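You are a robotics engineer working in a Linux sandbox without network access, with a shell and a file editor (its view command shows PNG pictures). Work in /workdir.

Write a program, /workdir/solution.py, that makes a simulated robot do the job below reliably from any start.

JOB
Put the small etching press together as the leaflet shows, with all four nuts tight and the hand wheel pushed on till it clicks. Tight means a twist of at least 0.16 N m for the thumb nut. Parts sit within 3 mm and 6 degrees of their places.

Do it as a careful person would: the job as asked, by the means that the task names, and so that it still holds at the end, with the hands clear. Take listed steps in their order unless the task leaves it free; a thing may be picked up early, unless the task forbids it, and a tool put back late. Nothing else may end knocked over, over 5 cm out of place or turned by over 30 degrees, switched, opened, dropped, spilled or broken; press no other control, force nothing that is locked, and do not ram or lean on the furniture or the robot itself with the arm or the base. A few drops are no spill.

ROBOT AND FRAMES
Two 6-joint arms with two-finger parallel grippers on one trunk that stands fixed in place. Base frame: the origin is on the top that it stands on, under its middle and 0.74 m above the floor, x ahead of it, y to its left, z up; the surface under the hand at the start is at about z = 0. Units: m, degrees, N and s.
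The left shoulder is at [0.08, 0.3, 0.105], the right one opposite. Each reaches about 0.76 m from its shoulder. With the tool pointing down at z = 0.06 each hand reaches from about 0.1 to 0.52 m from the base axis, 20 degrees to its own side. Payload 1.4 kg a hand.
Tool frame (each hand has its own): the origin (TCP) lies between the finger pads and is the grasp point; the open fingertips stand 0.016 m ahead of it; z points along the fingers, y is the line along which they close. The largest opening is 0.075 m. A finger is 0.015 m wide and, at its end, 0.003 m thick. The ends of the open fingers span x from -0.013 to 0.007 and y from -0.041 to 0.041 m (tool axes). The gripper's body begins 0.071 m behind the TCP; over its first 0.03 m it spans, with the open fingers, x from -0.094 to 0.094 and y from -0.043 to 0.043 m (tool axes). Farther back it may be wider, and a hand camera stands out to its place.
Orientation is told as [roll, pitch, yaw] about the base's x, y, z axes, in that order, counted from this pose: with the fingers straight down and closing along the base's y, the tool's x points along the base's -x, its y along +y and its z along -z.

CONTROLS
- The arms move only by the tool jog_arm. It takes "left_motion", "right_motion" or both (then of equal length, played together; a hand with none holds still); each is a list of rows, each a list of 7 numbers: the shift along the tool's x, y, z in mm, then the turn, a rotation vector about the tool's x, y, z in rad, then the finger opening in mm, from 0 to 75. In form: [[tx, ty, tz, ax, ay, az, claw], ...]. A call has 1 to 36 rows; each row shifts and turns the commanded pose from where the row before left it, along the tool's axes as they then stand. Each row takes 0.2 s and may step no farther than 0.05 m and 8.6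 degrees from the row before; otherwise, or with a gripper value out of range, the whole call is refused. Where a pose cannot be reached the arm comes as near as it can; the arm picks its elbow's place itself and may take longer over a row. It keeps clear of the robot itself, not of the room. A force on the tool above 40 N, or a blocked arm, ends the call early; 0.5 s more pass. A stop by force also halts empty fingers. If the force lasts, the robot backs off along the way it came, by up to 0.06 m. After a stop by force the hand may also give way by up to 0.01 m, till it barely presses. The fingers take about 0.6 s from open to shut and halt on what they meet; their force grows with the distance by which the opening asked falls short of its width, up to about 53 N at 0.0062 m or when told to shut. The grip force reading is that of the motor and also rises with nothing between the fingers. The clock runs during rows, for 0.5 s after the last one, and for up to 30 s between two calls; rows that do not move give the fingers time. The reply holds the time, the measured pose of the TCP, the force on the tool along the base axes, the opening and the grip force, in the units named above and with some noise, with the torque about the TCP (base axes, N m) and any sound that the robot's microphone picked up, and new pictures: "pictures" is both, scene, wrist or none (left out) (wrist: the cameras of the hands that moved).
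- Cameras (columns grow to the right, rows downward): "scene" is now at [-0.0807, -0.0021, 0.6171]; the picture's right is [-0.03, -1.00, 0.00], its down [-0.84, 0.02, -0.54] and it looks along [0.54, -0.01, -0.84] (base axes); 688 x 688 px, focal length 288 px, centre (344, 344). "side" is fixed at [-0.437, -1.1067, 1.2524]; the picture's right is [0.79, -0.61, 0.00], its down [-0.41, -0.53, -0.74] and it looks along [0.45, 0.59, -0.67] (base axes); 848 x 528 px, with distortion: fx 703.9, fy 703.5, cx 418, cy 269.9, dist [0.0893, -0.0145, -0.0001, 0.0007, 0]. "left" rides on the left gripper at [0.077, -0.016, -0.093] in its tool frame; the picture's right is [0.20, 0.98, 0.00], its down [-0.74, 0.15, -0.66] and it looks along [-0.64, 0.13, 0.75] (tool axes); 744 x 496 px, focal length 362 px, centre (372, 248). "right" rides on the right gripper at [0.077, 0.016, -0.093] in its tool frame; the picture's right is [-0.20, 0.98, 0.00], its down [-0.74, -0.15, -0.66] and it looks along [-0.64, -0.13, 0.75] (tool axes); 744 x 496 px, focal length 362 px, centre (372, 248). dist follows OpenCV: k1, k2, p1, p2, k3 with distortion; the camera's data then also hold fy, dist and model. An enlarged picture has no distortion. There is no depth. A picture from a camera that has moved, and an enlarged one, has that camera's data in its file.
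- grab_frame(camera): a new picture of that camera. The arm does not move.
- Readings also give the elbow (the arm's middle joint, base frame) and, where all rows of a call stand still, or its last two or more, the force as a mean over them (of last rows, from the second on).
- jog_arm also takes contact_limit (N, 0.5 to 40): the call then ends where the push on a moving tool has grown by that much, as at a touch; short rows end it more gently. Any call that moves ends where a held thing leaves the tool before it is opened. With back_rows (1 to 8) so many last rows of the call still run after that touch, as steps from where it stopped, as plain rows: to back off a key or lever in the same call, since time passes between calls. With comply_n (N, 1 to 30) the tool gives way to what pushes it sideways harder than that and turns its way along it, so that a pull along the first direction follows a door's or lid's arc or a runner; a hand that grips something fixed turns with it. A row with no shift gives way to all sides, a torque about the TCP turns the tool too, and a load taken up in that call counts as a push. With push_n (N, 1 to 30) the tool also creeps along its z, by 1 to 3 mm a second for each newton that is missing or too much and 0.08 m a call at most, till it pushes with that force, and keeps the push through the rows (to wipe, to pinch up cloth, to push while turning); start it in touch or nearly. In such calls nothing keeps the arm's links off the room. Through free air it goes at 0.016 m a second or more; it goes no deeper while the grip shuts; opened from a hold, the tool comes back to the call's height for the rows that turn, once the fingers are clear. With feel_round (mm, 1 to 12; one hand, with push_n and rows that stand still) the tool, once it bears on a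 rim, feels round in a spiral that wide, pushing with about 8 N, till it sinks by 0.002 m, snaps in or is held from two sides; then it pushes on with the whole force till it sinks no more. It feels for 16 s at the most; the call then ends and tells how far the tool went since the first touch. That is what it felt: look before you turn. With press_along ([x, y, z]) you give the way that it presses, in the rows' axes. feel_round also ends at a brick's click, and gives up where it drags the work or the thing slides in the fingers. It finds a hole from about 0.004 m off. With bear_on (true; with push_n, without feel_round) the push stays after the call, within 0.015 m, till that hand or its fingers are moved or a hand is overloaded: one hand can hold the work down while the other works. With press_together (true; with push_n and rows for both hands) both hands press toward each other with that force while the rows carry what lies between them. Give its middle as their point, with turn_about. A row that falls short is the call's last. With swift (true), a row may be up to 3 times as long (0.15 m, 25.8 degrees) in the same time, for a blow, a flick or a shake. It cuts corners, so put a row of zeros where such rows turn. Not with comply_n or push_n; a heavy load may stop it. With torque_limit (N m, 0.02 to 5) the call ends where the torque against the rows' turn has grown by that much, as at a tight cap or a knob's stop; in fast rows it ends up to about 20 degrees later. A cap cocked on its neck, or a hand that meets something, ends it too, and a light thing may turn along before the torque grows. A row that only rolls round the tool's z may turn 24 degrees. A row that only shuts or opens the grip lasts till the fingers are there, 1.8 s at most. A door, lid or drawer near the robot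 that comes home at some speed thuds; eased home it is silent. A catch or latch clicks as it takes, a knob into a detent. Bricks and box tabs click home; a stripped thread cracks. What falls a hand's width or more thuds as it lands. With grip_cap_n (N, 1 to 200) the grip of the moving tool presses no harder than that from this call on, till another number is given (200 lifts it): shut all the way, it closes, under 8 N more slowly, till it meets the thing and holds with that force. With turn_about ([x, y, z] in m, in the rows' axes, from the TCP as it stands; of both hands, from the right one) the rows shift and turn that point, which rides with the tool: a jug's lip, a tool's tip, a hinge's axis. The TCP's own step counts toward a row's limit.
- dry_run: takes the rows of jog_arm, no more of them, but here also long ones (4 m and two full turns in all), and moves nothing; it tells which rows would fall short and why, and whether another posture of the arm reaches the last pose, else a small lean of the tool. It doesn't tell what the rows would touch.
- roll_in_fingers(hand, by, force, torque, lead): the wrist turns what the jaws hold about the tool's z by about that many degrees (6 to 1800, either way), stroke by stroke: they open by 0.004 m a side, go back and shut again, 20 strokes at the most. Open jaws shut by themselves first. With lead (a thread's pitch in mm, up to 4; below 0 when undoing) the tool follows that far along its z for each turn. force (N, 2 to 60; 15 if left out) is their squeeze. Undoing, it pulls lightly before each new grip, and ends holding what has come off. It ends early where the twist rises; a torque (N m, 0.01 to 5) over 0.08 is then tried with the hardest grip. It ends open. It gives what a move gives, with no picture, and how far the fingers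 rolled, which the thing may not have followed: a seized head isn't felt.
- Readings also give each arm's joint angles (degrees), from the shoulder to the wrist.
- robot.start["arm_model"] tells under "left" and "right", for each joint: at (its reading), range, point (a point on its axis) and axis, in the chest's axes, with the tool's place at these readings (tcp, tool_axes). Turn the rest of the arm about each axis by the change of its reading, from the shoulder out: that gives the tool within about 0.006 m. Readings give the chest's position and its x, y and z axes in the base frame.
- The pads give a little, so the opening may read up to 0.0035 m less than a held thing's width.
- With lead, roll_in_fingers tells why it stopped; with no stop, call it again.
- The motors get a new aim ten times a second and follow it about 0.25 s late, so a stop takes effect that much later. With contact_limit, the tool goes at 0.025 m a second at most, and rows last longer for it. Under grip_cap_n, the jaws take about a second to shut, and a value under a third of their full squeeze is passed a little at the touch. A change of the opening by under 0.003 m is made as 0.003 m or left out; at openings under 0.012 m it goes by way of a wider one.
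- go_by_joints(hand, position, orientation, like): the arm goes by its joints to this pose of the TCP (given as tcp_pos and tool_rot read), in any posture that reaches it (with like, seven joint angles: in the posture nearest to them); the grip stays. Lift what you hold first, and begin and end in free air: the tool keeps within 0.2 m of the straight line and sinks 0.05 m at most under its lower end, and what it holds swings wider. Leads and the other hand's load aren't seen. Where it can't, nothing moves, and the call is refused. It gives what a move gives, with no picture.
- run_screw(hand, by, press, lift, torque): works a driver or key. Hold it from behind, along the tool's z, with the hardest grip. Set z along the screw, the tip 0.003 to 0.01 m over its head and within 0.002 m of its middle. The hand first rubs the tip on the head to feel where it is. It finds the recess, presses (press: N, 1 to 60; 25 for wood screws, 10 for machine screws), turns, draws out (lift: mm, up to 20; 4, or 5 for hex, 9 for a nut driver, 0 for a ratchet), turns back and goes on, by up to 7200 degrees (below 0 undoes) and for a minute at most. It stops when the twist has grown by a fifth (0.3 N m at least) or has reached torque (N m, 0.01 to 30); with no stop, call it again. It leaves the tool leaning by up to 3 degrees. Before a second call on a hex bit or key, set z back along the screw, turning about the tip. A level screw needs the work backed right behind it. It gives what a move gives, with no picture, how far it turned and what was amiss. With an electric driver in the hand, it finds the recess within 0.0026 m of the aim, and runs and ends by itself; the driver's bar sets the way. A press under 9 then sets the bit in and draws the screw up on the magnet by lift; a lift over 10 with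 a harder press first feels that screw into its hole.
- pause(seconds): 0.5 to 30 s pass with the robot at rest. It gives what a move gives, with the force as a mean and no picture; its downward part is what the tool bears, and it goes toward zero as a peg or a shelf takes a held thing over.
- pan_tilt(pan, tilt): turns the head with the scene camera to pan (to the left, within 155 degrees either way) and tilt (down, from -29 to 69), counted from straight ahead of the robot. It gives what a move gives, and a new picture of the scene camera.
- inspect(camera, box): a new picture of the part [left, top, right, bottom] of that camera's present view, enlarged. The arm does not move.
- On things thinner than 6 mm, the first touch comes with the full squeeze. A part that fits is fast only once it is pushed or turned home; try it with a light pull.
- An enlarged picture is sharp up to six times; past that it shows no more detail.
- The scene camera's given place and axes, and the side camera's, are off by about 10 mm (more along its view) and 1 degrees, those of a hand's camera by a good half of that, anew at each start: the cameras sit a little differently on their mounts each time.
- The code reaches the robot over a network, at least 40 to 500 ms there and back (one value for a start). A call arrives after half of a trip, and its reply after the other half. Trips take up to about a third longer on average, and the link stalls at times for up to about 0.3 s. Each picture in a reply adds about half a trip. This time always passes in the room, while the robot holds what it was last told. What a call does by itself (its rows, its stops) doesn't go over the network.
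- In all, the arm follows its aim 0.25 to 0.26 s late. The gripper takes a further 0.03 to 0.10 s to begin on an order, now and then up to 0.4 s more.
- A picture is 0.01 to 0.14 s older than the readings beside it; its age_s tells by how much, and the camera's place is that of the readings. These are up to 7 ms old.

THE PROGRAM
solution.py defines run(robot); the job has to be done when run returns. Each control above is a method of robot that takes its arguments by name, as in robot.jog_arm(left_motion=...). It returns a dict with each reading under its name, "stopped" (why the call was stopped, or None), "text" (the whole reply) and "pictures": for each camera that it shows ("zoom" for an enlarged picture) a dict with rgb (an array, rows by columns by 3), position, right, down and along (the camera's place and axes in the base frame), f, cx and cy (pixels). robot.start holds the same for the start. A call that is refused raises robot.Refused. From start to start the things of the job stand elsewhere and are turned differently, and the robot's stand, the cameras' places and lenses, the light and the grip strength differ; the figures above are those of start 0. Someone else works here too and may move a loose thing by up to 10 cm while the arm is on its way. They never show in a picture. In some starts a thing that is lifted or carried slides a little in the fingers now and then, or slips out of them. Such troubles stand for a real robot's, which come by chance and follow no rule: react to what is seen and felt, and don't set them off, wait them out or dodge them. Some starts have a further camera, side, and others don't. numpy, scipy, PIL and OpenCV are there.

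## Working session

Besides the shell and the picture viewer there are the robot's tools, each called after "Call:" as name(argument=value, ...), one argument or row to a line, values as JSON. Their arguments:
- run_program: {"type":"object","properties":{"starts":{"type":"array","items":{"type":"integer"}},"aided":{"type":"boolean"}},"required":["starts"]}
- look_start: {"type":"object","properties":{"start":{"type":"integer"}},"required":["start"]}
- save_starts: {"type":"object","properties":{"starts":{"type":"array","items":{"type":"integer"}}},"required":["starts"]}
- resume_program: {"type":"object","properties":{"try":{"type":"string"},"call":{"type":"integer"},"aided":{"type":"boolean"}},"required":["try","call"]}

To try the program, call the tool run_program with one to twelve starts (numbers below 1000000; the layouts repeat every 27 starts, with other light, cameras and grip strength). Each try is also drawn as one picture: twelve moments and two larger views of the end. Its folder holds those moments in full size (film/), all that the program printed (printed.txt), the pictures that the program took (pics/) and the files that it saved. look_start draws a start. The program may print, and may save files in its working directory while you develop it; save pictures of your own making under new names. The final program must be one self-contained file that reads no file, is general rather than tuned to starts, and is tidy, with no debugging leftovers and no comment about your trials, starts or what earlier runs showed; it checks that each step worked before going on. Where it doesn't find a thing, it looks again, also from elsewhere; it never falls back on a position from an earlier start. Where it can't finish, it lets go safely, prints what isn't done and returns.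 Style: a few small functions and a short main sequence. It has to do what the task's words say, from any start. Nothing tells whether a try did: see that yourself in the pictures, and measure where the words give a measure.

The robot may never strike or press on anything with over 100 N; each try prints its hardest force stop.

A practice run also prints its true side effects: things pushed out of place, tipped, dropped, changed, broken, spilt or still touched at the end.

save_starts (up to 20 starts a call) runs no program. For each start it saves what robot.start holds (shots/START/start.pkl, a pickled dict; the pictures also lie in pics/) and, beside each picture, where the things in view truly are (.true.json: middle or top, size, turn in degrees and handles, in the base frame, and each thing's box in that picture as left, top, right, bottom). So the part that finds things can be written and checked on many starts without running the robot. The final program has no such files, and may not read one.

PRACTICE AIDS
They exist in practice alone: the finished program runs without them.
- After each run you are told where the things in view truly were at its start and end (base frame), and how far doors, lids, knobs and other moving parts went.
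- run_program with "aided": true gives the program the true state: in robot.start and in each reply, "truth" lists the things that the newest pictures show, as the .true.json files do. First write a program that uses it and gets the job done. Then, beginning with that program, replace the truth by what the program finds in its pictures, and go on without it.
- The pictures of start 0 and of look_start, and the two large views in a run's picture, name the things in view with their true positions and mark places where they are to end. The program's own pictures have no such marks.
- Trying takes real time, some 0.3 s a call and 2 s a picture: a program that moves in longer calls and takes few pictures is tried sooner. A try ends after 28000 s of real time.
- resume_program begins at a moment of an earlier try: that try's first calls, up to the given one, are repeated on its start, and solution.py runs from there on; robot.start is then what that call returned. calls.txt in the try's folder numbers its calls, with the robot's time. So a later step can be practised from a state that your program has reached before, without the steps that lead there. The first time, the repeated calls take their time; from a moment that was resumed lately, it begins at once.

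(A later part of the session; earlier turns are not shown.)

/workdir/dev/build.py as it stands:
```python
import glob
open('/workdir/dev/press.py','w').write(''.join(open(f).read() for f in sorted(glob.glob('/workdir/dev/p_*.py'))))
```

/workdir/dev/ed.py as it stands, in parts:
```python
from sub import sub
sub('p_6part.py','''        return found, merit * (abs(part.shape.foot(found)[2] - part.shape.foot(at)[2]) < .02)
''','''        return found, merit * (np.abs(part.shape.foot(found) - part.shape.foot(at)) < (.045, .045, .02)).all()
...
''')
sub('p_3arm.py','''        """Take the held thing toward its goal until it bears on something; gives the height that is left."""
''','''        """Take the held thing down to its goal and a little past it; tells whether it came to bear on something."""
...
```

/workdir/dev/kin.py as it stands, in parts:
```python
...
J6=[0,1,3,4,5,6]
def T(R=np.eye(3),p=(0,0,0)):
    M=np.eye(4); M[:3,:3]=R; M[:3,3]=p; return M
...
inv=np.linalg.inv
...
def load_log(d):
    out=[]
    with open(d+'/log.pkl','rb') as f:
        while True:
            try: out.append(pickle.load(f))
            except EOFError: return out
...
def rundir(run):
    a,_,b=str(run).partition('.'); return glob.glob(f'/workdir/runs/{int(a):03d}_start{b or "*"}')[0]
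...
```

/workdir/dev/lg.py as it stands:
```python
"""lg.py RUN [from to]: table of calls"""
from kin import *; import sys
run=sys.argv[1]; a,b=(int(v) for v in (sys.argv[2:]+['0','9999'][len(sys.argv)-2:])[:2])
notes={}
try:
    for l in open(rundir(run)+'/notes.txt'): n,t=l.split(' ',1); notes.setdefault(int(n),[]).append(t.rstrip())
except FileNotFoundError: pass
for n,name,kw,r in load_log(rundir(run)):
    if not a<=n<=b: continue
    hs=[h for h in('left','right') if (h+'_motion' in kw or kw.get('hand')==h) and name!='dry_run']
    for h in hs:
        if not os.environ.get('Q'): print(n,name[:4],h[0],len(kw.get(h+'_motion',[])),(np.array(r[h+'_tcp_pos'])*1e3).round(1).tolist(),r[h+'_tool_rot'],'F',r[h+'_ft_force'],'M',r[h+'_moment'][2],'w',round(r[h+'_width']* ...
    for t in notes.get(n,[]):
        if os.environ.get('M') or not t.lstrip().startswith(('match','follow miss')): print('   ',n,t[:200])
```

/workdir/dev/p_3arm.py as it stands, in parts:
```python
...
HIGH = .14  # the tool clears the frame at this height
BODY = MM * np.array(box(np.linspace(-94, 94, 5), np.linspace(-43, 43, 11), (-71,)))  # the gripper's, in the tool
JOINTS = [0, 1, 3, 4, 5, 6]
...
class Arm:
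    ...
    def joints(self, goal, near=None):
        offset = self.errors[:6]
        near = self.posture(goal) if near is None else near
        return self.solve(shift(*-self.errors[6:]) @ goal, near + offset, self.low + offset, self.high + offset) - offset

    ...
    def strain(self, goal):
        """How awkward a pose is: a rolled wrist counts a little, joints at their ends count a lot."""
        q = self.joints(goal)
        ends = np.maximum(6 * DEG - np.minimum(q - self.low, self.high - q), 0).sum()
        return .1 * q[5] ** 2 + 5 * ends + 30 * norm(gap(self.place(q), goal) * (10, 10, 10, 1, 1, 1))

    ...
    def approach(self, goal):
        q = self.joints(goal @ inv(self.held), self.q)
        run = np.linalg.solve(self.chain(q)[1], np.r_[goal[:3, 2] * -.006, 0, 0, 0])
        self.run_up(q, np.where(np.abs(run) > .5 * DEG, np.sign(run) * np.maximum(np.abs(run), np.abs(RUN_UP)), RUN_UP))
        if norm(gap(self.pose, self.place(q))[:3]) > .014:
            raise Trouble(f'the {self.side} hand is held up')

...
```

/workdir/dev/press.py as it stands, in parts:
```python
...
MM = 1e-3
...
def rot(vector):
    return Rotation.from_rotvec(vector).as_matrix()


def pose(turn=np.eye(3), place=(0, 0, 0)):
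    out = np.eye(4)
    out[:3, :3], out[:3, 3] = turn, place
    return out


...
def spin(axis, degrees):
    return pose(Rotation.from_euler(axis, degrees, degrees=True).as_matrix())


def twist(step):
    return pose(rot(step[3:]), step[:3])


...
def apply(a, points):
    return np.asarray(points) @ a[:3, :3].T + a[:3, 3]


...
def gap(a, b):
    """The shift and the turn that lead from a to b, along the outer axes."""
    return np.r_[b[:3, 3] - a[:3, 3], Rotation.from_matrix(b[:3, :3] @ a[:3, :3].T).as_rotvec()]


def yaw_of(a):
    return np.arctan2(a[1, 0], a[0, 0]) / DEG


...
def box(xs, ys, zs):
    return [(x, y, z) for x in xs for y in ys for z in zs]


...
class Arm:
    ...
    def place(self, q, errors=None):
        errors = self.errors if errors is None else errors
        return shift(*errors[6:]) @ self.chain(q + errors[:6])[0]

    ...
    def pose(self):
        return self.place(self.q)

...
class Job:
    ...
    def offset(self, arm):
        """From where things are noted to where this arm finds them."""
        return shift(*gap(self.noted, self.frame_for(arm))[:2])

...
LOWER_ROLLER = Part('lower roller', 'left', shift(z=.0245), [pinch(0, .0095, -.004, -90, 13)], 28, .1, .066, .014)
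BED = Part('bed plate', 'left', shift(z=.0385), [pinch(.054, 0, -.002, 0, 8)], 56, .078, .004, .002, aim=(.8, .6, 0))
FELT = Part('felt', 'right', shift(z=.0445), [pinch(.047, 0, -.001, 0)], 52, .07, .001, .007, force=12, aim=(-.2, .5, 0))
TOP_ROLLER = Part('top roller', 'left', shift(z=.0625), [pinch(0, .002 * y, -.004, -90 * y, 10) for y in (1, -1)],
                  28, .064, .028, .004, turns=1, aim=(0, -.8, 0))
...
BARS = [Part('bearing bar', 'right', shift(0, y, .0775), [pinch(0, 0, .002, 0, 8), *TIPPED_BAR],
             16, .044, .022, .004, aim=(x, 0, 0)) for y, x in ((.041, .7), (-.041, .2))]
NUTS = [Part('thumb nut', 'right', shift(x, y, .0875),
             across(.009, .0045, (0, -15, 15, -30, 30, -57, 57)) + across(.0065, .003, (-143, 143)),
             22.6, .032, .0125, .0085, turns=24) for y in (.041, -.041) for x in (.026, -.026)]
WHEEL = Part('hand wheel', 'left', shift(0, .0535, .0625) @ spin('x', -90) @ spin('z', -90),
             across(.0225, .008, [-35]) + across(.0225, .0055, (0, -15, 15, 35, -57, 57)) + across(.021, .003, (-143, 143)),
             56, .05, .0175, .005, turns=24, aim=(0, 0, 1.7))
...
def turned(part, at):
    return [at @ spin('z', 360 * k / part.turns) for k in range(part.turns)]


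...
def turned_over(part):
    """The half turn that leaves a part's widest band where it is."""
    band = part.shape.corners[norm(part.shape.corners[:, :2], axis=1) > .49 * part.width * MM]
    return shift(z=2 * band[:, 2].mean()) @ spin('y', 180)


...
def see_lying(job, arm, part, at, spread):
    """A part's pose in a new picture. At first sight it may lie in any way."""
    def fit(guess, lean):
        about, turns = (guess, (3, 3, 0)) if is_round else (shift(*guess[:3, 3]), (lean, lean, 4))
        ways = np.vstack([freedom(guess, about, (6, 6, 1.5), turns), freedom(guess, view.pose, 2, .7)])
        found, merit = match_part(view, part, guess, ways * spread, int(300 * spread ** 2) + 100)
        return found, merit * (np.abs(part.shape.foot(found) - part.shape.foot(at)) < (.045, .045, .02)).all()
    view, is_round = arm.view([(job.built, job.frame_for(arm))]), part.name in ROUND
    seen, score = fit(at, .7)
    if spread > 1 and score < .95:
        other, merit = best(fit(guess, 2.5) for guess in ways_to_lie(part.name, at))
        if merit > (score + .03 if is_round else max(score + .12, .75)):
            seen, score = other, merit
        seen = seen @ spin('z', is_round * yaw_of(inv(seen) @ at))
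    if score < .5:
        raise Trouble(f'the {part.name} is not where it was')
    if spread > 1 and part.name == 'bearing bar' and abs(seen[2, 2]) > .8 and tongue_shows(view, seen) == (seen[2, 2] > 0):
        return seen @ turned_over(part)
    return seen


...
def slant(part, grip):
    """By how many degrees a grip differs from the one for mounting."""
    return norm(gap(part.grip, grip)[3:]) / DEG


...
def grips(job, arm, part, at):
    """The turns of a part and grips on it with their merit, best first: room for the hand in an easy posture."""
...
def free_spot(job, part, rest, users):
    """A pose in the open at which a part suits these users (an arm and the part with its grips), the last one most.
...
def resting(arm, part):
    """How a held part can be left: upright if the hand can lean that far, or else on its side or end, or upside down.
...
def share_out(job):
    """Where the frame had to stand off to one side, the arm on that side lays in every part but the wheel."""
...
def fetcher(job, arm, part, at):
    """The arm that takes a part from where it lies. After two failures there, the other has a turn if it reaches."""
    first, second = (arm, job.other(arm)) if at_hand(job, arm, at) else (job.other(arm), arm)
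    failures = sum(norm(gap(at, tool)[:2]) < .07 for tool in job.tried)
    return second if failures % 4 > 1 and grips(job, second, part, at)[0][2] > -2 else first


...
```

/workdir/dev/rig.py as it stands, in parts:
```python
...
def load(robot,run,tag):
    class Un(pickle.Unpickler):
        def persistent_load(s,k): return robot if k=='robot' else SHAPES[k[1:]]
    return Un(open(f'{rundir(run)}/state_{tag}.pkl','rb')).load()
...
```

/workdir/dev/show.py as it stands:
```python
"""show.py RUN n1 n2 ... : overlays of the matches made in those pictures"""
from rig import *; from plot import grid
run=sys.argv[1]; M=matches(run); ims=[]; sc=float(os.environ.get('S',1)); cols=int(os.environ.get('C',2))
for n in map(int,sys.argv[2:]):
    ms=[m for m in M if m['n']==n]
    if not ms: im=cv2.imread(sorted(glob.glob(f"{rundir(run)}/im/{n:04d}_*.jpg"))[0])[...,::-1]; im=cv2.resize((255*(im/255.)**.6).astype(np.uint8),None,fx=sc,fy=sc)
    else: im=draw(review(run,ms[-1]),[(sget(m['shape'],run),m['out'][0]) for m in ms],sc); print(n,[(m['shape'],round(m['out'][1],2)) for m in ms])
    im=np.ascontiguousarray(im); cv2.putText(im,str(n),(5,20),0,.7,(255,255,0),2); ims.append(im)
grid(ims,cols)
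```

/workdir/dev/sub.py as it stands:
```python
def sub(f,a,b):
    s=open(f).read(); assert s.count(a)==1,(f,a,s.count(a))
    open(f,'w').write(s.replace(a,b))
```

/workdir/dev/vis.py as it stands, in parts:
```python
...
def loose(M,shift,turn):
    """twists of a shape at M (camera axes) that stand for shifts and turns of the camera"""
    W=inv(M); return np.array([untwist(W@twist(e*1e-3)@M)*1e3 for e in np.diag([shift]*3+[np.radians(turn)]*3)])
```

```bash
cd /workdir/dev; Q=1 python3 lg.py 53.176 0 2000 | grep -v "STEER\|TONGUE" | cut -c1-120
```

```text
    15 SURVEY [226.3 43.1 0.0 | 0.0 0.0 0.3] [8.6 -9.6 0.0 | 0.0 0.0 0.0] 2 {'hand wheel': [[239.0, -256.0]], 'bearing b
    21 SIZE bearing bar [326.9 -147.8 10.3 | 140.3 -112.3 -1.1] tilt 179 slant 0
    26 SIZE bearing bar [329.1 -149.5 15.5 | -140.5 111.5 -1.8] tilt 179 slant 134
    31 TROUBLE the bearing bar is not where it was
    46 SURVEY [226.3 43.1 0.0 | 0.0 0.0 0.3] [8.6 -9.6 0.0 | 0.0 0.0 0.0] 2 {'hand wheel': [[239.0, -256.0]], 'bearing b
    52 SIZE bearing bar [311.7 -93.7 11.4 | -137.3 109.9 -4.3] tilt 175 slant 0
    57 SIZE bearing bar [309.8 -91.0 8.4 | -111.7 -140.1 0.8] tilt 179 slant 150
    73 GRASP bearing bar [-3.2 2.8 4.6 | -3.9 5.7 9.6]
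    76 HELD [-0.4 -0.2 5.3 | 3.3 -3.4 10.1]
    126 PUT [185.4 -92.5 37.0 | -69.3 -69.3 -69.3]
    127 TROUBLE the right arm was stopped (stopped in row 5 (right hand): the held thing left the tool; the commanded po
    143 SURVEY [226.3 43.1 0.0 | 0.0 0.0 0.3] [8.6 -9.6 0.0 | 0.0 0.0 0.0] 2 {'hand wheel': [[239.0, -256.0]], 'bearing 
    149 SIZE bearing bar [309.1 -107.1 9.5 | 59.8 83.4 83.2] tilt 90 slant 0
    154 SIZE bearing bar [309.1 -106.6 9.6 | 59.9 83.6 83.3] tilt 91 slant 174
    160 GRASP bearing bar [1.1 -2.2 0.4 | -0.1 -0.3 0.1]
    163 HELD [-1.0 0.1 1.0 | 0.1 0.2 -0.1]
    165 PUT [185.2 -152.3 8.0 | -69.3 69.3 -69.3]
    169 LOWER [-0.7 0.1 8.8 | -0.1 0.0 0.2]
    170 LOWER [-0.9 -0.4 -0.7 | -0.1 -0.0 -0.4]
    171 LOWER [-1.1 0.1 -2.5 | -0.0 0.1 -0.4]
    172 LOWER [-1.4 -0.3 3.3 | -0.0 0.1 -0.3]
    183 SIZE bearing bar [185.5 -154.8 8.4 | -70.0 69.1 -69.1] tilt 90 slant 148
    198 GRASP bearing bar [2.0 -3.8 13.1 | -0.9 -1.9 -0.8]
    198 TROUBLE the fingers do not come down round the bearing bar
    213 SURVEY [226.3 43.1 0.0 | 0.0 0.0 0.3] [8.5 -9.7 0.0 | 0.0 0.0 0.0] 2 {'hand wheel': [[239.0, -256.0]], 'bearing 
    219 SIZE bearing bar [184.8 -152.6 4.6 | 69.7 68.5 70.2] tilt 90 slant 0
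    224 SIZE bearing bar [185.6 -152.8 4.3 | 67.2 65.2 70.7] tilt 86 slant 174
    236 GRASP bearing bar [1.5 1.3 -0.0 | -0.5 0.3 0.5]
    239 HELD [1.3 0.0 -0.2 | -0.2 -0.3 -0.4]
    241 PUT [165.4 -102.1 8.0 | -0.0 -127.3 127.3]
    245 LOWER [-1.4 -1.2 10.9 | -0.1 0.1 -0.3]
    246 LOWER [-1.0 -1.5 1.7 | -0.4 0.4 -0.3]
    247 LOWER [-0.8 -0.6 -2.9 | -0.2 0.2 -0.3]
    248 LOWER [-0.8 -0.6 2.9 | -0.2 0.3 -0.3]
    259 SIZE bearing bar [167.2 -101.1 9.9 | 0.6 127.2 -127.1] tilt 90 slant 159
    265 GRASP bearing bar [0.5 1.3 0.7 | 0.6 -0.4 -0.1]
    268 HELD [0.7 0.1 0.3 | 0.4 0.3 -0.5]
    277 PUT [145.2 -182.3 37.0 | -127.3 0.0 -127.3]
    281 LOWER [-10.4 0.3 17.5 | 1.4 4.6 1.0]
    282 LOWER [-11.8 0.6 15.0 | 1.6 5.0 1.0]
    292 SIZE bearing bar [143.3 -166.3 34.4 | 127.6 0.3 125.9] tilt 91 slant 30
    302 GRASP bearing bar [-0.5 0.5 -0.3 | 0.2 -1.6 -0.4]
    305 HELD [0.4 -0.1 -1.8 | 0.3 1.6 -0.5]
    309 PUT [155.4 -92.3 9.0 | 0.0 0.0 135.0]
    312 LOWER [-0.8 1.6 8.0 | 0.8 0.1 0.0]
    313 LOWER [-0.3 1.5 -1.5 | 0.9 -0.2 -0.2]
    314 LOWER [1.8 1.2 -1.7 | 0.7 -0.7 -0.2]
    328 SIZE bearing bar [185.2 -96.1 8.8 | -1.3 0.8 134.8] tilt 1 slant 0
    334 GRASP bearing bar [0.3 -2.5 1.0 | -0.9 0.4 0.1]
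    337 HELD [2.1 0.4 -2.7 | -0.8 0.3 0.3]
    354 LOWER [0.6 0.2 9.7 | -0.0 0.0 -0.0]
    355 LOWER [0.8 0.5 2.5 | -0.1 0.1 0.0]
    356 LOWER [-0.1 0.2 2.4 | -0.1 -0.0 -0.1]
    357 LOW bearing bar [0.5 0.6 2.0 | -0.2 -1.0 -0.3]
    362 SEAT bearing bar [0.7 0.3 -0.2 | -0.6 0.0 -0.1] 1.0 [] []
    362 STATE mount5 1163.5
    370 SURVEY [228.8 44.2 0.0 | 0.0 0.0 0.5] [11.4 -8.7 0.0 | 0.0 0.0 0.0] 2 {'hand wheel': [[241.0, -255.0]], 'bearing
    376 SIZE bearing bar [425.3 -115.0 11.3 | -0.4 -1.4 90.5] tilt 1 slant 0
    385 GRASP bearing bar [2.6 -1.8 1.0 | -0.4 0.0 -0.0]
    388 HELD [2.8 -0.2 -1.1 | -0.6 1.4 0.1]
    392 PUT [112.9 -113.4 9.0 | 0.0 0.0 90.0]
    395 LOWER [1.2 -1.6 9.9 | -0.3 -0.3 0.3]
    396 LOWER [-0.5 -1.6 1.7 | -0.2 -0.2 -0.2]
    397 LOWER [0.2 -1.4 1.5 | -0.4 -0.1 -0.0]
    411 SIZE bearing bar [140.6 -118.1 9.9 | -1.4 0.1 89.9] tilt 1 slant 0
    418 GRASP bearing bar [2.6 -0.5 2.2 | 0.7 -1.4 -0.6]
    421 HELD [2.5 0.1 1.4 | 0.5 1.0 -0.4]
    432 LOWER [0.5 -0.5 4.9 | 0.5 0.2 0.0]
    433 LOWER [0.7 -0.6 -1.6 | 0.1 -0.1 0.1]
    434 LOWER [0.6 -0.7 -1.6 | -0.3 -0.5 0.0]
    435 LOW bearing bar [0.7 -0.7 -0.8 | -0.3 -0.7 -0.1]
    440 SEAT bearing bar [-0.1 -0.8 -0.5 | -0.1 0.0 0.1] 0.86 [] []
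    440 STATE mount6 1308.4
    451 STATE clear_hands 1327.1
```

```bash
cd /workdir/dev && for r in "57 76" "183 198" "277 292"; do J=1 python3 lg.py 53.176 $r | cut -c1-160; done; S=0.6 C=3 python3 show.py 53.176 71 76 183 196 268 292 2>&1 | cut -c1-100
```

```text
    57 TONGUE 0.26
    57 SIZE bearing bar [309.8 -91.0 8.4 | -111.7 -140.1 0.8] tilt 179 slant 150
58 jog_ r 36 [292.3, -75.1, 79.6] [-11.4, -15.0, -37.3] F [-5.2, -7.8, -3.5] M 0.04 w 26.9 0 ('q', [44.8, 21.7, 88.6, 79.3, 106.2, 85.0])  
59 jog_ r 8 [315.0, -65.6, 82.7] [-2.7, -29.3, -62.9] F [-4.1, -8.1, -2.4] M 0.06 w 26.9 0 ('q', [48.7, 25.7, 83.1, 85.6, 115.9, 115.7])  
60 jog_ r 4 [312.2, -67.6, 42.5] [-4.1, -29.7, -62.2] F [0.8, -1.0, 2.6] M 0.01 w 26.9 0 ('q', [48.8, 27.7, 89.6, 78.4, 115.9, 115.8])  
    61 STEER [-7.7 -0.8 0.9 | -4.4 7.2 8.4]
62 jog_ r 9 [316.7, -73.3, 39.5] [-3.9, -30.7, -62.3] F [0.3, -1.3, 2.6] M 0.02 w 26.9 0 ('q', [48.1, 27.7, 90.5, 77.5, 117.0, 115.3])  
    63 STEER [-0.8 2.4 -2.2 | -4.2 6.5 8.3]
64 jog_ r 9 [316.2, -74.3, 38.1] [-3.9, -31.1, -62.1] F [1.5, -0.6, 3.5] M 0.01 w 26.9 0 ('q', [48.3, 27.7, 90.9, 77.3, 117.4, 115.4])  
    65 STEER [-0.0 2.1 -3.3 | -4.3 6.1 8.6]
66 jog_ r 9 [314.9, -74.2, 40.1] [-4.0, -31.3, -62.4] F [0.1, -2.5, 3.1] M 0.06 w 26.9 0 ('q', [48.5, 27.7, 90.6, 78.0, 117.3, 115.9])  
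    67 STEER [-0.0 0.6 -1.6 | -4.4 5.9 8.3]
68 jog_ r 9 [316.5, -72.6, 39.6] [-3.7, -31.0, -61.9] F [2.3, -0.1, 3.4] M 0.02 w 26.9 0 ('q', [48.4, 27.7, 90.6, 77.3, 117.4, 115.2])  
    69 STEER [-0.1 2.7 -2.4 | -4.4 6.7 8.9]
70 jog_ r 9 [315.2, -71.7, 41.0] [-3.4, -31.5, -62.1] F [1.0, -0.8, 2.8] M 0.02 w 26.9 0 ('q', [48.9, 27.7, 90.3, 77.9, 117.8, 115.9])  
72 jog_ r 8 [315.6, -71.2, 28.3] [-3.5, -31.5, -61.4] F [1.7, 2.2, 7.5] M -0.11 w 26.9 0 ('q', [49.0, 28.4, 92.2, 75.0, 117.9, 115.3])  
73 jog_ r 5 [315.7, -71.1, 28.1] [-3.4, -31.5, -61.4] F [-0.1, 0.6, 7.0] M -0.09 w 26.9 0 ('q', [49.0, 28.4, 92.2, 75.0, 117.9, 115.3])  
    73 GRASP bearing bar [-3.2 2.8 4.6 | -3.9 5.7 9.6]
74 jog_ r 1 [315.9, -70.7, 27.0] [-3.3, -31.5, -61.1] F [1.9, 3.0, 7.1] M -0.03 w 14.8 60 ('q', [49.0, 28.4, 92.6, 74.4, 118.1, 114.9])  
75 jog_ r 5 [317.7, -70.0, 52.8] [-3.5, -31.7, -61.0] F [0.0, -0.6, -5.1] M 0.01 w 14.8 60 ('q', [49.0, 27.6, 87.8, 80.2, 118.2, 114.9])  
    76 HELD [-0.4 -0.2 5.3 | 3.3 -3.4 10.1]
    183 SIZE bearing bar [185.5 -154.8 8.4 | -70.0 69.1 -69.1] tilt 90 slant 148
184 jog_ r 6 [193.8, -135.8, 73.4] [1.0, 34.5, 94.6] F [-1.2, -8.4, 0.6] M 0.15 w 28.5 0 ('q', [66.7, 23.9, 102.7, 85.1, 104.4, -23.4])  
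185 jog_ r 4 [193.5, -137.5, 43.0] [1.9, 35.4, 95.3] F [1.7, 2.8, 4.6] M -0.04 w 28.5 0 ('q', [66.7, 27.4, 105.9, 79.5, 104.3, -23.8])  ['the right forearm lean
    186 STEER [-3.1 0.5 12.9 | 0.2 0.9 0.4]
187 jog_ r 10 [198.2, -133.4, 32.9] [0.8, 33.9, 93.6] F [4.4, 0.5, 6.1] M 0.0 w 28.5 0 ('q', [65.9, 28.2, 105.9, 76.9, 104.2, -23.5])  ['the right forearm leant
    188 STEER [0.5 -4.1 2.2 | -0.2 -0.8 -0.8]
189 jog_ r 10 [197.6, -132.7, 32.1] [0.8, 33.7, 93.5] F [4.4, 1.0, 6.6] M 0.0 w 28.5 0 ('q', [65.9, 28.3, 106.0, 76.6, 104.2, -23.3])  ['the right forearm leant
    190 STEER [0.8 -4.1 1.3 | -0.4 -1.0 -1.4]
191 jog_ r 9 [198.6, -132.3, 30.6] [0.3, 33.5, 93.5] F [7.0, 0.7, 8.0] M 0.0 w 28.5 0 ('q', [66.1, 28.2, 106.2, 76.1, 104.5, -23.4])  ['the right forearm leant 
    192 STEER [0.9 -5.2 -0.0 | -0.7 -1.2 -1.1]
193 jog_ r 10 [197.1, -131.3, 31.3] [0.6, 33.4, 93.6] F [9.1, -0.8, 8.4] M -0.04 w 28.5 0 ('q', [66.2, 28.2, 106.1, 76.3, 104.2, -23.3])  ['the right forearm le
    194 STEER [1.4 -4.1 0.3 | -0.5 -1.3 -1.2]
195 jog_ r 9 [196.3, -131.6, 31.1] [0.8, 33.5, 94.1] F [9.5, -0.9, 8.5] M 0.03 w 28.5 0 ('q', [66.5, 28.1, 106.3, 76.3, 104.1, -23.5])  ['the right forearm lean
197 jog_ r 9 [196.1, -131.8, 28.2] [0.4, 33.1, 93.8] F [7.7, -4.1, 16.0] M 0.26 w 28.5 0 ('q', [66.4, 28.1, 106.9, 75.3, 104.2, -23.4])  ['the right forearm lea
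198 jog_ r 10 [196.2, -131.6, 26.0] [0.2, 32.9, 93.7] F [7.1, -4.2, 21.8] M 0.41 w 28.5 0 ('q', [66.5, 28.1, 107.2, 74.7, 104.2, -23.4])  ['the right forearm le
    198 GRASP bearing bar [2.0 -3.8 13.1 | -0.9 -1.9 -0.8]
    198 TROUBLE the fingers do not come down round the bearing bar
    277 PUT [145.2 -182.3 37.0 | -127.3 0.0 -127.3]
278 jog_ r 7 [165.7, -89.3, 143.9] [1.8, -39.8, 2.0] F [2.4, -6.4, -6.1] M 0.02 w 18.3 60 ('q', [80.7, -17.8, 118.0, 68.3, 128.4, 74.0])  
279 jog_ r 24 [153.4, -155.2, 133.2] [-10.1, 17.5, 95.5] F [-1.8, -5.3, -5.5] M -0.06 w 18.3 60 ('q', [76.5, -3.2, 111.7, 85.0, 105.2, -18.7])  
280 jog_ r 7 [153.4, -154.3, 59.3] [0.2, 42.4, 93.6] F [-3.6, -4.9, 3.8] M 0.14 w 18.3 60 ('q', [73.6, 26.2, 109.5, 85.0, 103.1, -15.0])  ['the right forearm le
281 jog_ r 10 [152.4, -153.3, 54.7] [0.4, 43.5, 93.6] F [-5.0, 0.4, 11.1] M 0.1 w 18.3 60 ('q', [73.9, 27.8, 109.1, 84.9, 103.0, -14.5])  ['the right forearm le
    281 LOWER [-10.4 0.3 17.5 | 1.4 4.6 1.0]
282 jog_ r 10 [152.8, -151.6, 52.1] [0.1, 43.0, 93.4] F [-4.7, 0.1, 12.9] M 0.06 w 18.3 60 ('q', [73.9, 28.0, 109.2, 84.2, 103.0, -14.5])  ['the right forearm l
    282 LOWER [-11.8 0.6 15.0 | 1.6 5.0 1.0]
283 jog_ r 2 [154.0, -148.9, 53.0] [-0.5, 42.4, 93.1] F [1.6, 2.3, 0.7] M 0.06 w 18.3 60 ('q', [74.0, 27.9, 108.6, 84.2, 103.3, -14.4])  ['the right forearm lea
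284 jog_ r 2 [154.2, -148.9, 53.1] [-0.7, 42.4, 93.0] F [0.3, 1.5, -0.6] M -0.01 w 18.3 60 ('q', [74.0, 27.8, 108.6, 84.2, 103.3, -14.3])  
285 jog_ r 1 [154.2, -148.9, 53.1] [-0.7, 42.4, 93.0] F [0.7, 2.0, -0.1] M 0.0 w 28.5 0 ('q', [74.0, 27.8, 108.6, 84.2, 103.3, -14.3])  
286 jog_ r 8 [153.6, -149.0, 104.1] [-6.4, 28.7, 94.4] F [2.3, 5.9, -0.4] M -0.12 w 28.5 0 ('q', [76.2, 9.8, 110.2, 85.6, 104.9, -16.5])  
287 jog_ r 1 [153.6, -149.2, 104.2] [-6.4, 28.8, 94.5] F [2.8, 5.7, 0.6] M -0.12 w 28.5 0 ('q', [76.2, 9.8, 110.2, 85.7, 104.9, -16.6])  
289 jog_ r 4 [153.8, -149.4, 137.9] [-10.7, 17.3, 96.2] F [0.6, -0.1, -4.2] M -0.11 w 28.5 0 ('q', [77.3, -2.6, 109.9, 85.7, 105.7, -18.7])  
290 go_b r 0 [154.0, -149.0, 138.2] [-10.7, 17.3, 96.3] F [1.4, -0.6, -4.2] M -0.09 w 28.5 0 ('q', [77.3, -2.6, 109.8, 85.7, 105.7, -18.8])  
291 jog_ r 24 [159.2, -167.7, 135.9] [17.0, 23.4, 4.8] F [4.7, 2.4, 1.1] M 0.13 w 28.5 0 ('q', [24.1, -5.0, 116.2, 85.4, 66.3, 19.4])  
    292 SIZE bearing bar [143.3 -166.3 34.4 | 127.6 0.3 125.9] tilt 91 slant 30
71 [('bearing bar', np.float64(0.88))]
76 [('bearing bar', np.float64(0.48))]
183 [('bearing bar', np.float64(0.93)), ('bearing bar', np.float64(0.34)), ('bearing bar', np.float6
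196 [('bearing bar', np.float64(0.82))]
268 [('bearing bar', np.float64(0.95))]
292 [('bearing bar', np.float64(0.83)), ('bearing bar', np.float64(0.33)), ('bearing bar', np.float6
```

View /tmp/m.png

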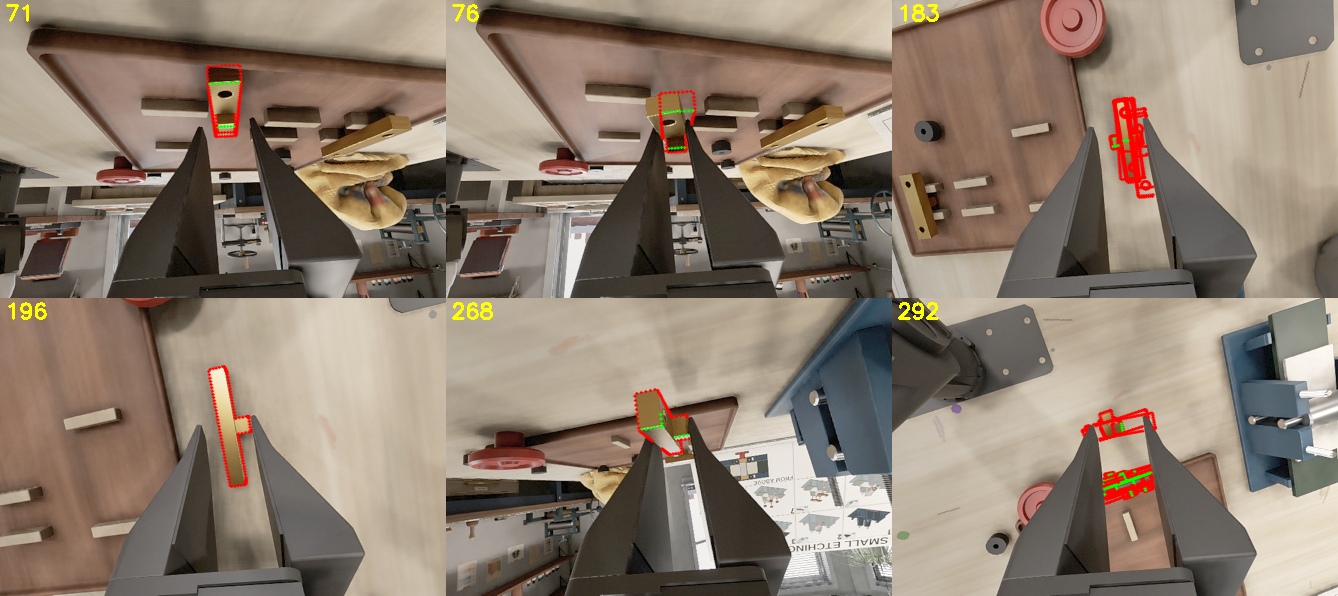

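```bash
cd /workdir/dev && python3 lg.py 53.176 185 186 | cut -c100-500; python3 lg.py 53.176 280 281 | cut -c100-500; grep -c . ../runs/053_start176/calls.txt; python3 - <<'E'
from kin import *
import glob,collections
for d in sorted(glob.glob('/workdir/runs/04[137]_*')+glob.glob('/workdir/runs/05[123]_*')):
    c=collections.Counter()
    for n,name,kw,r in load_log(d):
        if isinstance(r,dict) and name!='dry_run':
            for l in r.get('text','').split('\n'):
                if 'leant' in l or 'touch' in l or 'rubb' in l or 'bump' in l: c[l[:60]]+=1; c['n',l[:60]]=n
    if c: print(d[-13:],dict(c))
E
```

```text
ht forearm leant on something, up to 7 N']

ight forearm leant on something, up to 14 N']
ight forearm leant on something, up to 23 N']

838
s/041_start96 {'the left forearm leant on something, up to 8 N': 4, ('n', 'the left forearm leant on something, up to 8 N'): 1194, 'the left forearm leant on something, up to 7 N': 1, ('n', 'the left forearm leant on something, up to 7 N'): 1165, 'the left forearm leant on something, up to 6 N': 2, ('n', 'the left forearm leant on something, up to 6 N'): 1196}
/053_start176 {'the right forearm leant on something, up to 7 N': 1, ('n', 'the right forearm leant on something, up to 7 N'): 185, 'the right forearm leant on something, up to 11 N': 2, ('n', 'the right forearm leant on something, up to 11 N'): 189, 'the right forearm leant on something, up to 16 N': 2, ('n', 'the right forearm leant on something, up to 16 N'): 193, 'the right forearm leant on something, up to 19 N': 1, ('n', 'the right forearm leant on something, up to 19 N'): 195, 'the right forearm leant on something, up to 20 N': 4, ('n', 'the right forearm leant on something, up to 20 N'): 283, 'the right forearm leant on something, up to 18 N': 3,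 ('n', 'the right forearm leant on something, up to 18 N'): 201, 'the right forearm leant on something, up to 17 N': 1, ('n', 'the right forearm leant on something, up to 17 N'): 202, 'the right forearm leant on something, up to 4 N': 1, ('n', 'the right forearm leant on something, up to 4 N'): 203, 'the right forearm leant on something, up to 14 N': 1, ('n', 'the right forearm leant on something, up to 14 N'): 280, 'the right forearm leant on something, up to 23 N': 1, ('n', 'the right forearm leant on something, up to 23 N'): 281}
```

```bash
cd /workdir/dev && cat > wr.py <<'E'
from rig import *
from kin import J6
def links(a,q):
    at=np.eye(4); pts=[]
    for turn,point in zip(rot(a.axes*(q+a.errors[:6]-a.home)[:,None]),a.points):
        pts.append(apply(at,point)+a.errors[6:]); at=at@pose(turn,point-turn@point)
    return np.array(pts)
for run,tag,side,ns in (('53.176','mount5','right',(184,185,187,198,280,282)),('41.96','mount10','left',(1163,1164,1165,1166,1193,1194,1196))):
    job=load(None,run,tag); a=getattr(job,side); F=inv(a.frame)
    for n,name,kw,r in load_log(rundir(run)):
        if n in ns and name=='jog_arm':
            q=np.radians(r[side+'_joint angles'])[J6]; L=links(a,q); T=a.place(q)
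            print(n,'leant' in r['text'],'tcp',(apply(F,T[:3,3])*1e3).round(),'j3..j6',(apply(F,L[2:])*1e3).round().tolist())
    print('in tool',(apply(inv(T),L[3:])*1e3).round().tolist())
E
python3 wr.py
```

```text
184 False tcp [ -17. -187.   79.] j3..j6 [[-91.0, -224.0, 343.0], [1.0, -11.0, 243.0], [-4.0, -21.0, 160.0], [-17.0, -72.0, 155.0]]
185 True tcp [ -18. -189.   48.] j3..j6 [[-86.0, -211.0, 336.0], [1.0, -10.0, 210.0], [-4.0, -21.0, 127.0], [-17.0, -73.0, 123.0]]
187 True tcp [ -14. -185.   38.] j3..j6 [[-82.0, -208.0, 334.0], [6.0, -11.0, 205.0], [2.0, -20.0, 122.0], [-12.0, -70.0, 116.0]]
198 True tcp [ -15. -183.   31.] j3..j6 [[-84.0, -208.0, 335.0], [2.0, -12.0, 201.0], [-2.0, -20.0, 117.0], [-15.0, -71.0, 111.0]]
280 True tcp [ -56. -205.   66.] j3..j6 [[-103.0, -209.0, 339.0], [-43.0, -5.0, 204.0], [-49.0, -28.0, 123.0], [-57.0, -80.0, 126.0]]
282 True tcp [ -57. -202.   59.] j3..j6 [[-102.0, -202.0, 335.0], [-43.0, -1.0, 194.0], [-50.0, -25.0, 114.0], [-58.0, -77.0, 118.0]]
in tool [[-41.0, -16.0, -239.0], [-83.0, -7.0, -166.0], [-44.0, 0.0, -131.0]]
1163 True tcp [ 58. 165.  43.] j3..j6 [[-43.0, 138.0, 325.0], [177.0, 63.0, 227.0], [176.0, 63.0, 143.0], [131.0, 88.0, 132.0]]
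1164 True tcp [ 59. 165.  39.] j3..j6 [[-43.0, 138.0, 325.0], [176.0, 63.0, 224.0], [176.0, 63.0, 140.0], [131.0, 88.0, 129.0]]
1165 True tcp [ 59. 164.  41.] j3..j6 [[-43.0, 138.0, 326.0], [176.0, 63.0, 226.0], [176.0, 62.0, 142.0], [131.0, 87.0, 130.0]]
1166 False tcp [ 59. 164.  41.] j3..j6 [[-43.0, 138.0, 326.0], [176.0, 63.0, 226.0], [176.0, 62.0, 142.0], [131.0, 87.0, 130.0]]
1194 True tcp [ 60. 162.  38.] j3..j6 [[-39.0, 134.0, 322.0], [177.0, 55.0, 220.0], [176.0, 56.0, 136.0], [131.0, 82.0, 125.0]]
1196 True tcp [ 63. 162.  35.] j3..j6 [[-39.0, 134.0, 322.0], [177.0, 56.0, 219.0], [178.0, 56.0, 135.0], [133.0, 82.0, 124.0]]
in tool [[-36.0, 18.0, -238.0], [-80.0, 16.0, -166.0], [-44.0, 0.0, -131.0]]
```

View /workdir/start0/pics/000_side.png

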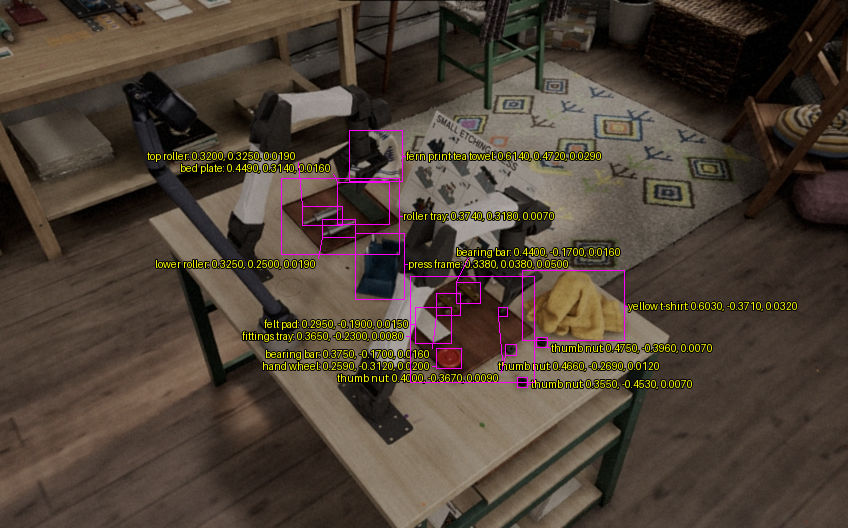

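```bash
cd /workdir/dev && cat > /tmp/ed3.py <<'E'
from sub import sub
f='p_3arm.py'
sub(f,"BODY = MM * np.array(box(np.linspace(-94, 94, 5), np.linspace(-43, 43, 11), (-71,)))  # the gripper's, in the tool",
"""BODY = MM * np.array(box(np.linspace(-94, 94, 5), np.linspace(-43, 43, 11), (-71,)) +  # the gripper's, and the wrist
                     [(x, y, z) for x, z in ((-83, -126), (-111, -138), (-123, -166), (-111, -194)) for y in (-45, 0, 45)])""")
sub(f,"if norm(gap(self.pose, self.place(q))[:3]) > .014:","if norm(gap(self.pose, self.place(q))[:3]) > .014 or 'leant on' in self.reply['text']:")
E
PYTHONPATH=. python3 /tmp/ed3.py && python3 build.py; cat > bt6.py <<'E'
from rig import *
job=load(None,'52.176','mount4'); part=BARS[1]._replace(side='left'); job.loose['bearing bar']=job.loose['bearing bar'][1:]; a=job.right
at=inv(job.offset(a))@twist(np.r_[.3117,-.0937,.0114,np.radians([-137.3,109.9,-4.3])])
for t,g,m in grips(job,a,part,at):
    if m>-99: T=at@t@g; print(round(slant(part,g)),round(np.degrees(np.arccos(-T[2,2]))),round(yaw_of(T@spin('y',180))),round(m,1),round(a.strain(T),1),np.degrees(a.joints(T)).round())
print(np.degrees(a.low).round(),np.degrees(a.high).round(),np.degrees(a.errors[:6]).round(1))
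E
python3 bt6.py; python3 - <<'E'
from kin import *
for n,name,kw,r in load_log(rundir('53.176')):
    if name=='dry_run' and (52<n<57 or n in (80,90,100,110)): print(n,r['text'][:260])
E
```

```text
150 39 107 -4.5 0.2 [ 23.  10. 120.  33.  54. -81.]
134 39 -73 -4.5 0.2 [ 11.  19. 123.  31.  52.  83.]
134 39 -73 -4.5 0.2 [  8.  19. 122.  33.  52.  79.]
150 39 107 -4.5 0.2 [ 21.  10. 120.  35.  53. -84.]
176 13 104 -4.8 0.1 [ 37.  14. 111.  41.  81. -69.]
176 13 104 -4.8 0.2 [ 35.  13. 112.  41.  81. -72.]
160 13 -76 -4.9 0.3 [ 20.  11. 119.  39.  79.  93.]
160 13 -76 -4.9 0.3 [ 23.  11. 119.  39.  79.  96.]
160 13 102 -5.6 0.1 [ 51.  30.  92.  57. 102. -55.]
176 13 -78 -6.1 0.8 [ 40.  18. 105.  54. 103. 114.]
[-146.  -86.    4.  -86.    4. -116.] [170. 116. 172.  86. 176. 116.] [-0.   0.4  0.3  3.3 -0.3  4.5]
53 every row is in reach
80 right hand would fall short: row 9, 10, 11, 12, 13, 14, 15, 16, 17, 18, 19, 20 (row 9: the arm would meet the robot's body; short by 0.005 m and 10.0 degrees; another posture of the arm reaches the last pose)
90 right hand would fall short: row 10, 11, 12, 13, 14, 15, 16, 17, 18, 19, 20 (row 10: the arm would meet the robot's body; short by 0.009 m and 14.0 degrees; another posture of the arm reaches the last pose)
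100 right hand would fall short: row 8, 9, 10, 11, 12, 13, 14, 15, 16, 17, 18, 19, 20 (row 8: the arm would meet the robot's body; short by 0.002 m and 4.0 degrees; another posture of the arm reaches the last pose)
110 every row is in reach
```

```bash
cd /workdir/dev && cat > /tmp/ed4.py <<'E'
from sub import sub
f='p_6part.py'
sub(f,"""        seen = seen @ spin('z', is_round * yaw_of(inv(seen) @ at))
""","")
sub(f,"""        return seen @ turned_over(part)
    return seen
""","""        seen = seen @ turned_over(part)
    return min(turned(part, seen), key=lambda turn: norm(gap(turn, at)[3:]))
""")
E
PYTHONPATH=. python3 /tmp/ed4.py && python3 build.py; cat > cmpg.py <<'E'
"""normal grip choices and relay spots: old code against new"""
import sys,subprocess,pickle,os
if sys.argv[1]!='x':
    from rig import *
    P.note=lambda *a:None; P.gets_at=lambda *a,**k:True
    for run in sys.argv[1:]:
        job=load(None,run,'place_frame'); job.todo=[LOWER_ROLLER, BED, FELT, TOP_ROLLER, *BARS, *NUTS, WHEEL]; share_out(job); s=run
        for part in job.todo:
            if not job.loose[part.name]: continue
            at=job.loose[part.name].pop(0); arm=getattr(job,part.side); b=fetcher(job,arm,part,at)
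            p=part._replace(grips=[*part.grips[1:], part.grip]) if part is WHEEL and b is not arm else part
            t,g,m=grips(job,b,p,at)[0]; s+=f' {b.side[0]}{yaw_of(at@t@g@spin("y",180)):.0f}/{slant(part,g):.0f}/{m:.1f}'
            if b is not arm and part is WHEEL:
                b.held=inv(g); rest=resting(b,part); held=part._replace(grips=[inv(b.held)]); spot=free_spot(job,held,rest,[(b,held),(arm,part.properly)])
                t,g,m=grips(job,arm,part.properly,spot)[0]; s+=f' spot {(spot[:2,3]*1e3).round()} {yaw_of(spot@t@g@spin("y",180)):.0f}/{slant(part,g):.0f}/{m:.1f}'
        print(s,flush=True)
E
R="52.163 52.169 52.173 52.176 52.177 52.185 47.151 43.112"; python3 cmpg.py $R > /tmp/new.txt & mkdir -p /tmp/oldc && cp rig.py kin.py cmpg.py /tmp/oldc/ && cp ../runs/052_start163/press.py /tmp/oldc/ && (cd /tmp/oldc && python3 cmpg.py $R > /tmp/old.txt); wait; paste -d'\n' /tmp/old.txt /tmp/new.txt
```

```text
52.163 l4/0/0.8 l-87/0/0.6 r90/0/0.7 l3/0/0.8 r91/0/0.7 r90/0/0.6 r0/0/0.8 r5/0/0.8 r-30/0/0.8 r-15/0/0.8 r-15/35/0.8 spot [180. 119.] 0/0/0.8
52.163 l4/0/0.8 l-87/0/0.6 r90/0/0.7 l3/0/0.8 r91/0/0.7 r90/0/0.6 r0/0/0.8 r5/0/0.8 r-30/0/0.8 r-15/0/0.8 r-15/35/0.8 spot [180. 119.] 0/0/0.8
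52.169 l-2/0/0.8 l-92/0/0.7 r90/0/0.7 l-2/0/0.8 r90/0/0.6 r90/0/0.6 r-0/0/0.8 r-0/0/0.8 r-25/0/0.8 r-91/0/0.3 r30/35/0.7 spot [170. 111.] 0/0/0.8
52.169 l-2/0/0.8 l-92/0/0.7 r90/0/0.7 l-2/0/0.8 r90/0/0.6 r90/0/0.6 r-0/0/0.8 r-0/0/0.8 r-25/0/0.8 r-91/0/0.3 r30/35/0.7 spot [170. 111.] 0/0/0.8
52.173 l4/0/-0.0 l93/0/0.7 r-88/0/0.5 l3/0/0.8 r92/0/0.7 r92/0/0.7 r60/0/-1.8 r-15/0/0.8 r45/0/0.8 r-15/0/0.8 r5/35/0.7 spot [150. 140.] 0/0/0.8
52.173 l4/0/0.1 l93/0/0.7 r-88/0/0.5 l3/0/0.8 r92/0/0.7 r92/0/0.7 r60/0/-1.8 r-15/0/0.8 r45/0/0.8 r-15/0/0.8 r5/35/0.7 spot [150. 140.] 0/0/0.8
52.176 l4/0/0.8 l91/0/0.6 r-91/0/0.5 l3/0/0.8 r90/0/0.7 r89/0/0.7 r-10/0/0.8 r-10/0/0.8 r90/0/0.2 r15/0/0.8 r-45/35/0.7 spot [ 140. -100.] -165/0/0.7
52.176 l4/0/0.8 l91/0/0.6 r-91/0/0.5 l3/0/0.8 r90/0/0.7 r89/0/0.7 r-10/0/0.8 r-10/0/0.8 r90/0/0.2 r15/0/0.8 r-45/35/0.7 spot [ 140. -100.] -165/0/0.7
52.177 l3/0/-2.6 l93/0/0.7 l-90/0/0.8 l3/0/0.7 l-90/0/-1.5 l-90/0/-0.9 r30/0/0.8 r30/0/0.8 r5/0/0.8 r5/0/0.8 r135/70/-0.9 spot [ 270. -110.] 30/0/0.6
52.177 l3/0/-2.5 l93/0/0.7 l-90/0/0.8 l3/0/0.7 l-90/0/-1.6 l-90/0/-1.0 r30/0/0.8 r30/0/0.8 r5/0/0.8 r5/0/0.8 r135/70/-1.5 spot [ 270. -110.] 30/0/0.6
52.185 l-1/0/0.8 l89/0/0.6 r89/0/0.7 l-1/0/0.8 r89/0/0.7 r88/0/0.7 r-135/0/0.5 r75/0/0.6 r0/0/0.8 r90/0/0.1 r60/0/-0.8 spot [200. 124.] 0/0/0.8
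52.185 l-1/0/0.8 l89/0/0.6 r89/0/0.7 l-1/0/0.8 r89/0/0.7 r88/0/0.7 r-135/0/0.5 r75/0/0.6 r0/0/0.8 r90/0/0.1 r-30/35/-1.2 spot [180. 124.] 0/0/0.8
47.151 l1/0/0.8 l91/0/0.7 l-89/0/-0.4 l1/0/0.8 r92/0/0.7 r92/0/0.5 r30/0/0.8 r0/0/0.8 r75/0/0.7 r0/15/0.3 r30/35/0.8 spot [150. -20.] 0/0/0.7
47.151 l1/0/0.8 l91/0/0.7 l-89/0/-0.4 l1/0/0.8 r92/0/0.7 r92/0/0.5 r30/0/0.8 r0/0/0.8 r75/0/0.7 r0/15/0.3 r30/35/0.8 spot [150. -20.] 0/0/0.7
43.112 l-0/0/0.8 l-89/0/0.7 r90/0/0.7 l0/0/0.8 r90/0/0.6 r90/0/0.6 r-45/0/0.8 r-15/0/0.8 r-45/0/0.8 r-90/0/-0.1 r30/35/0.7 spot [180. 110.] 0/0/0.8
43.112 l-0/0/0.8 l-89/0/0.7 r90/0/0.7 l0/0/0.8 r90/0/0.6 r90/0/0.6 r-45/0/0.8 r-15/0/0.8 r-45/0/0.8 r-90/0/-0.1 r30/35/0.7 spot [180. 110.] 0/0/0.8
```

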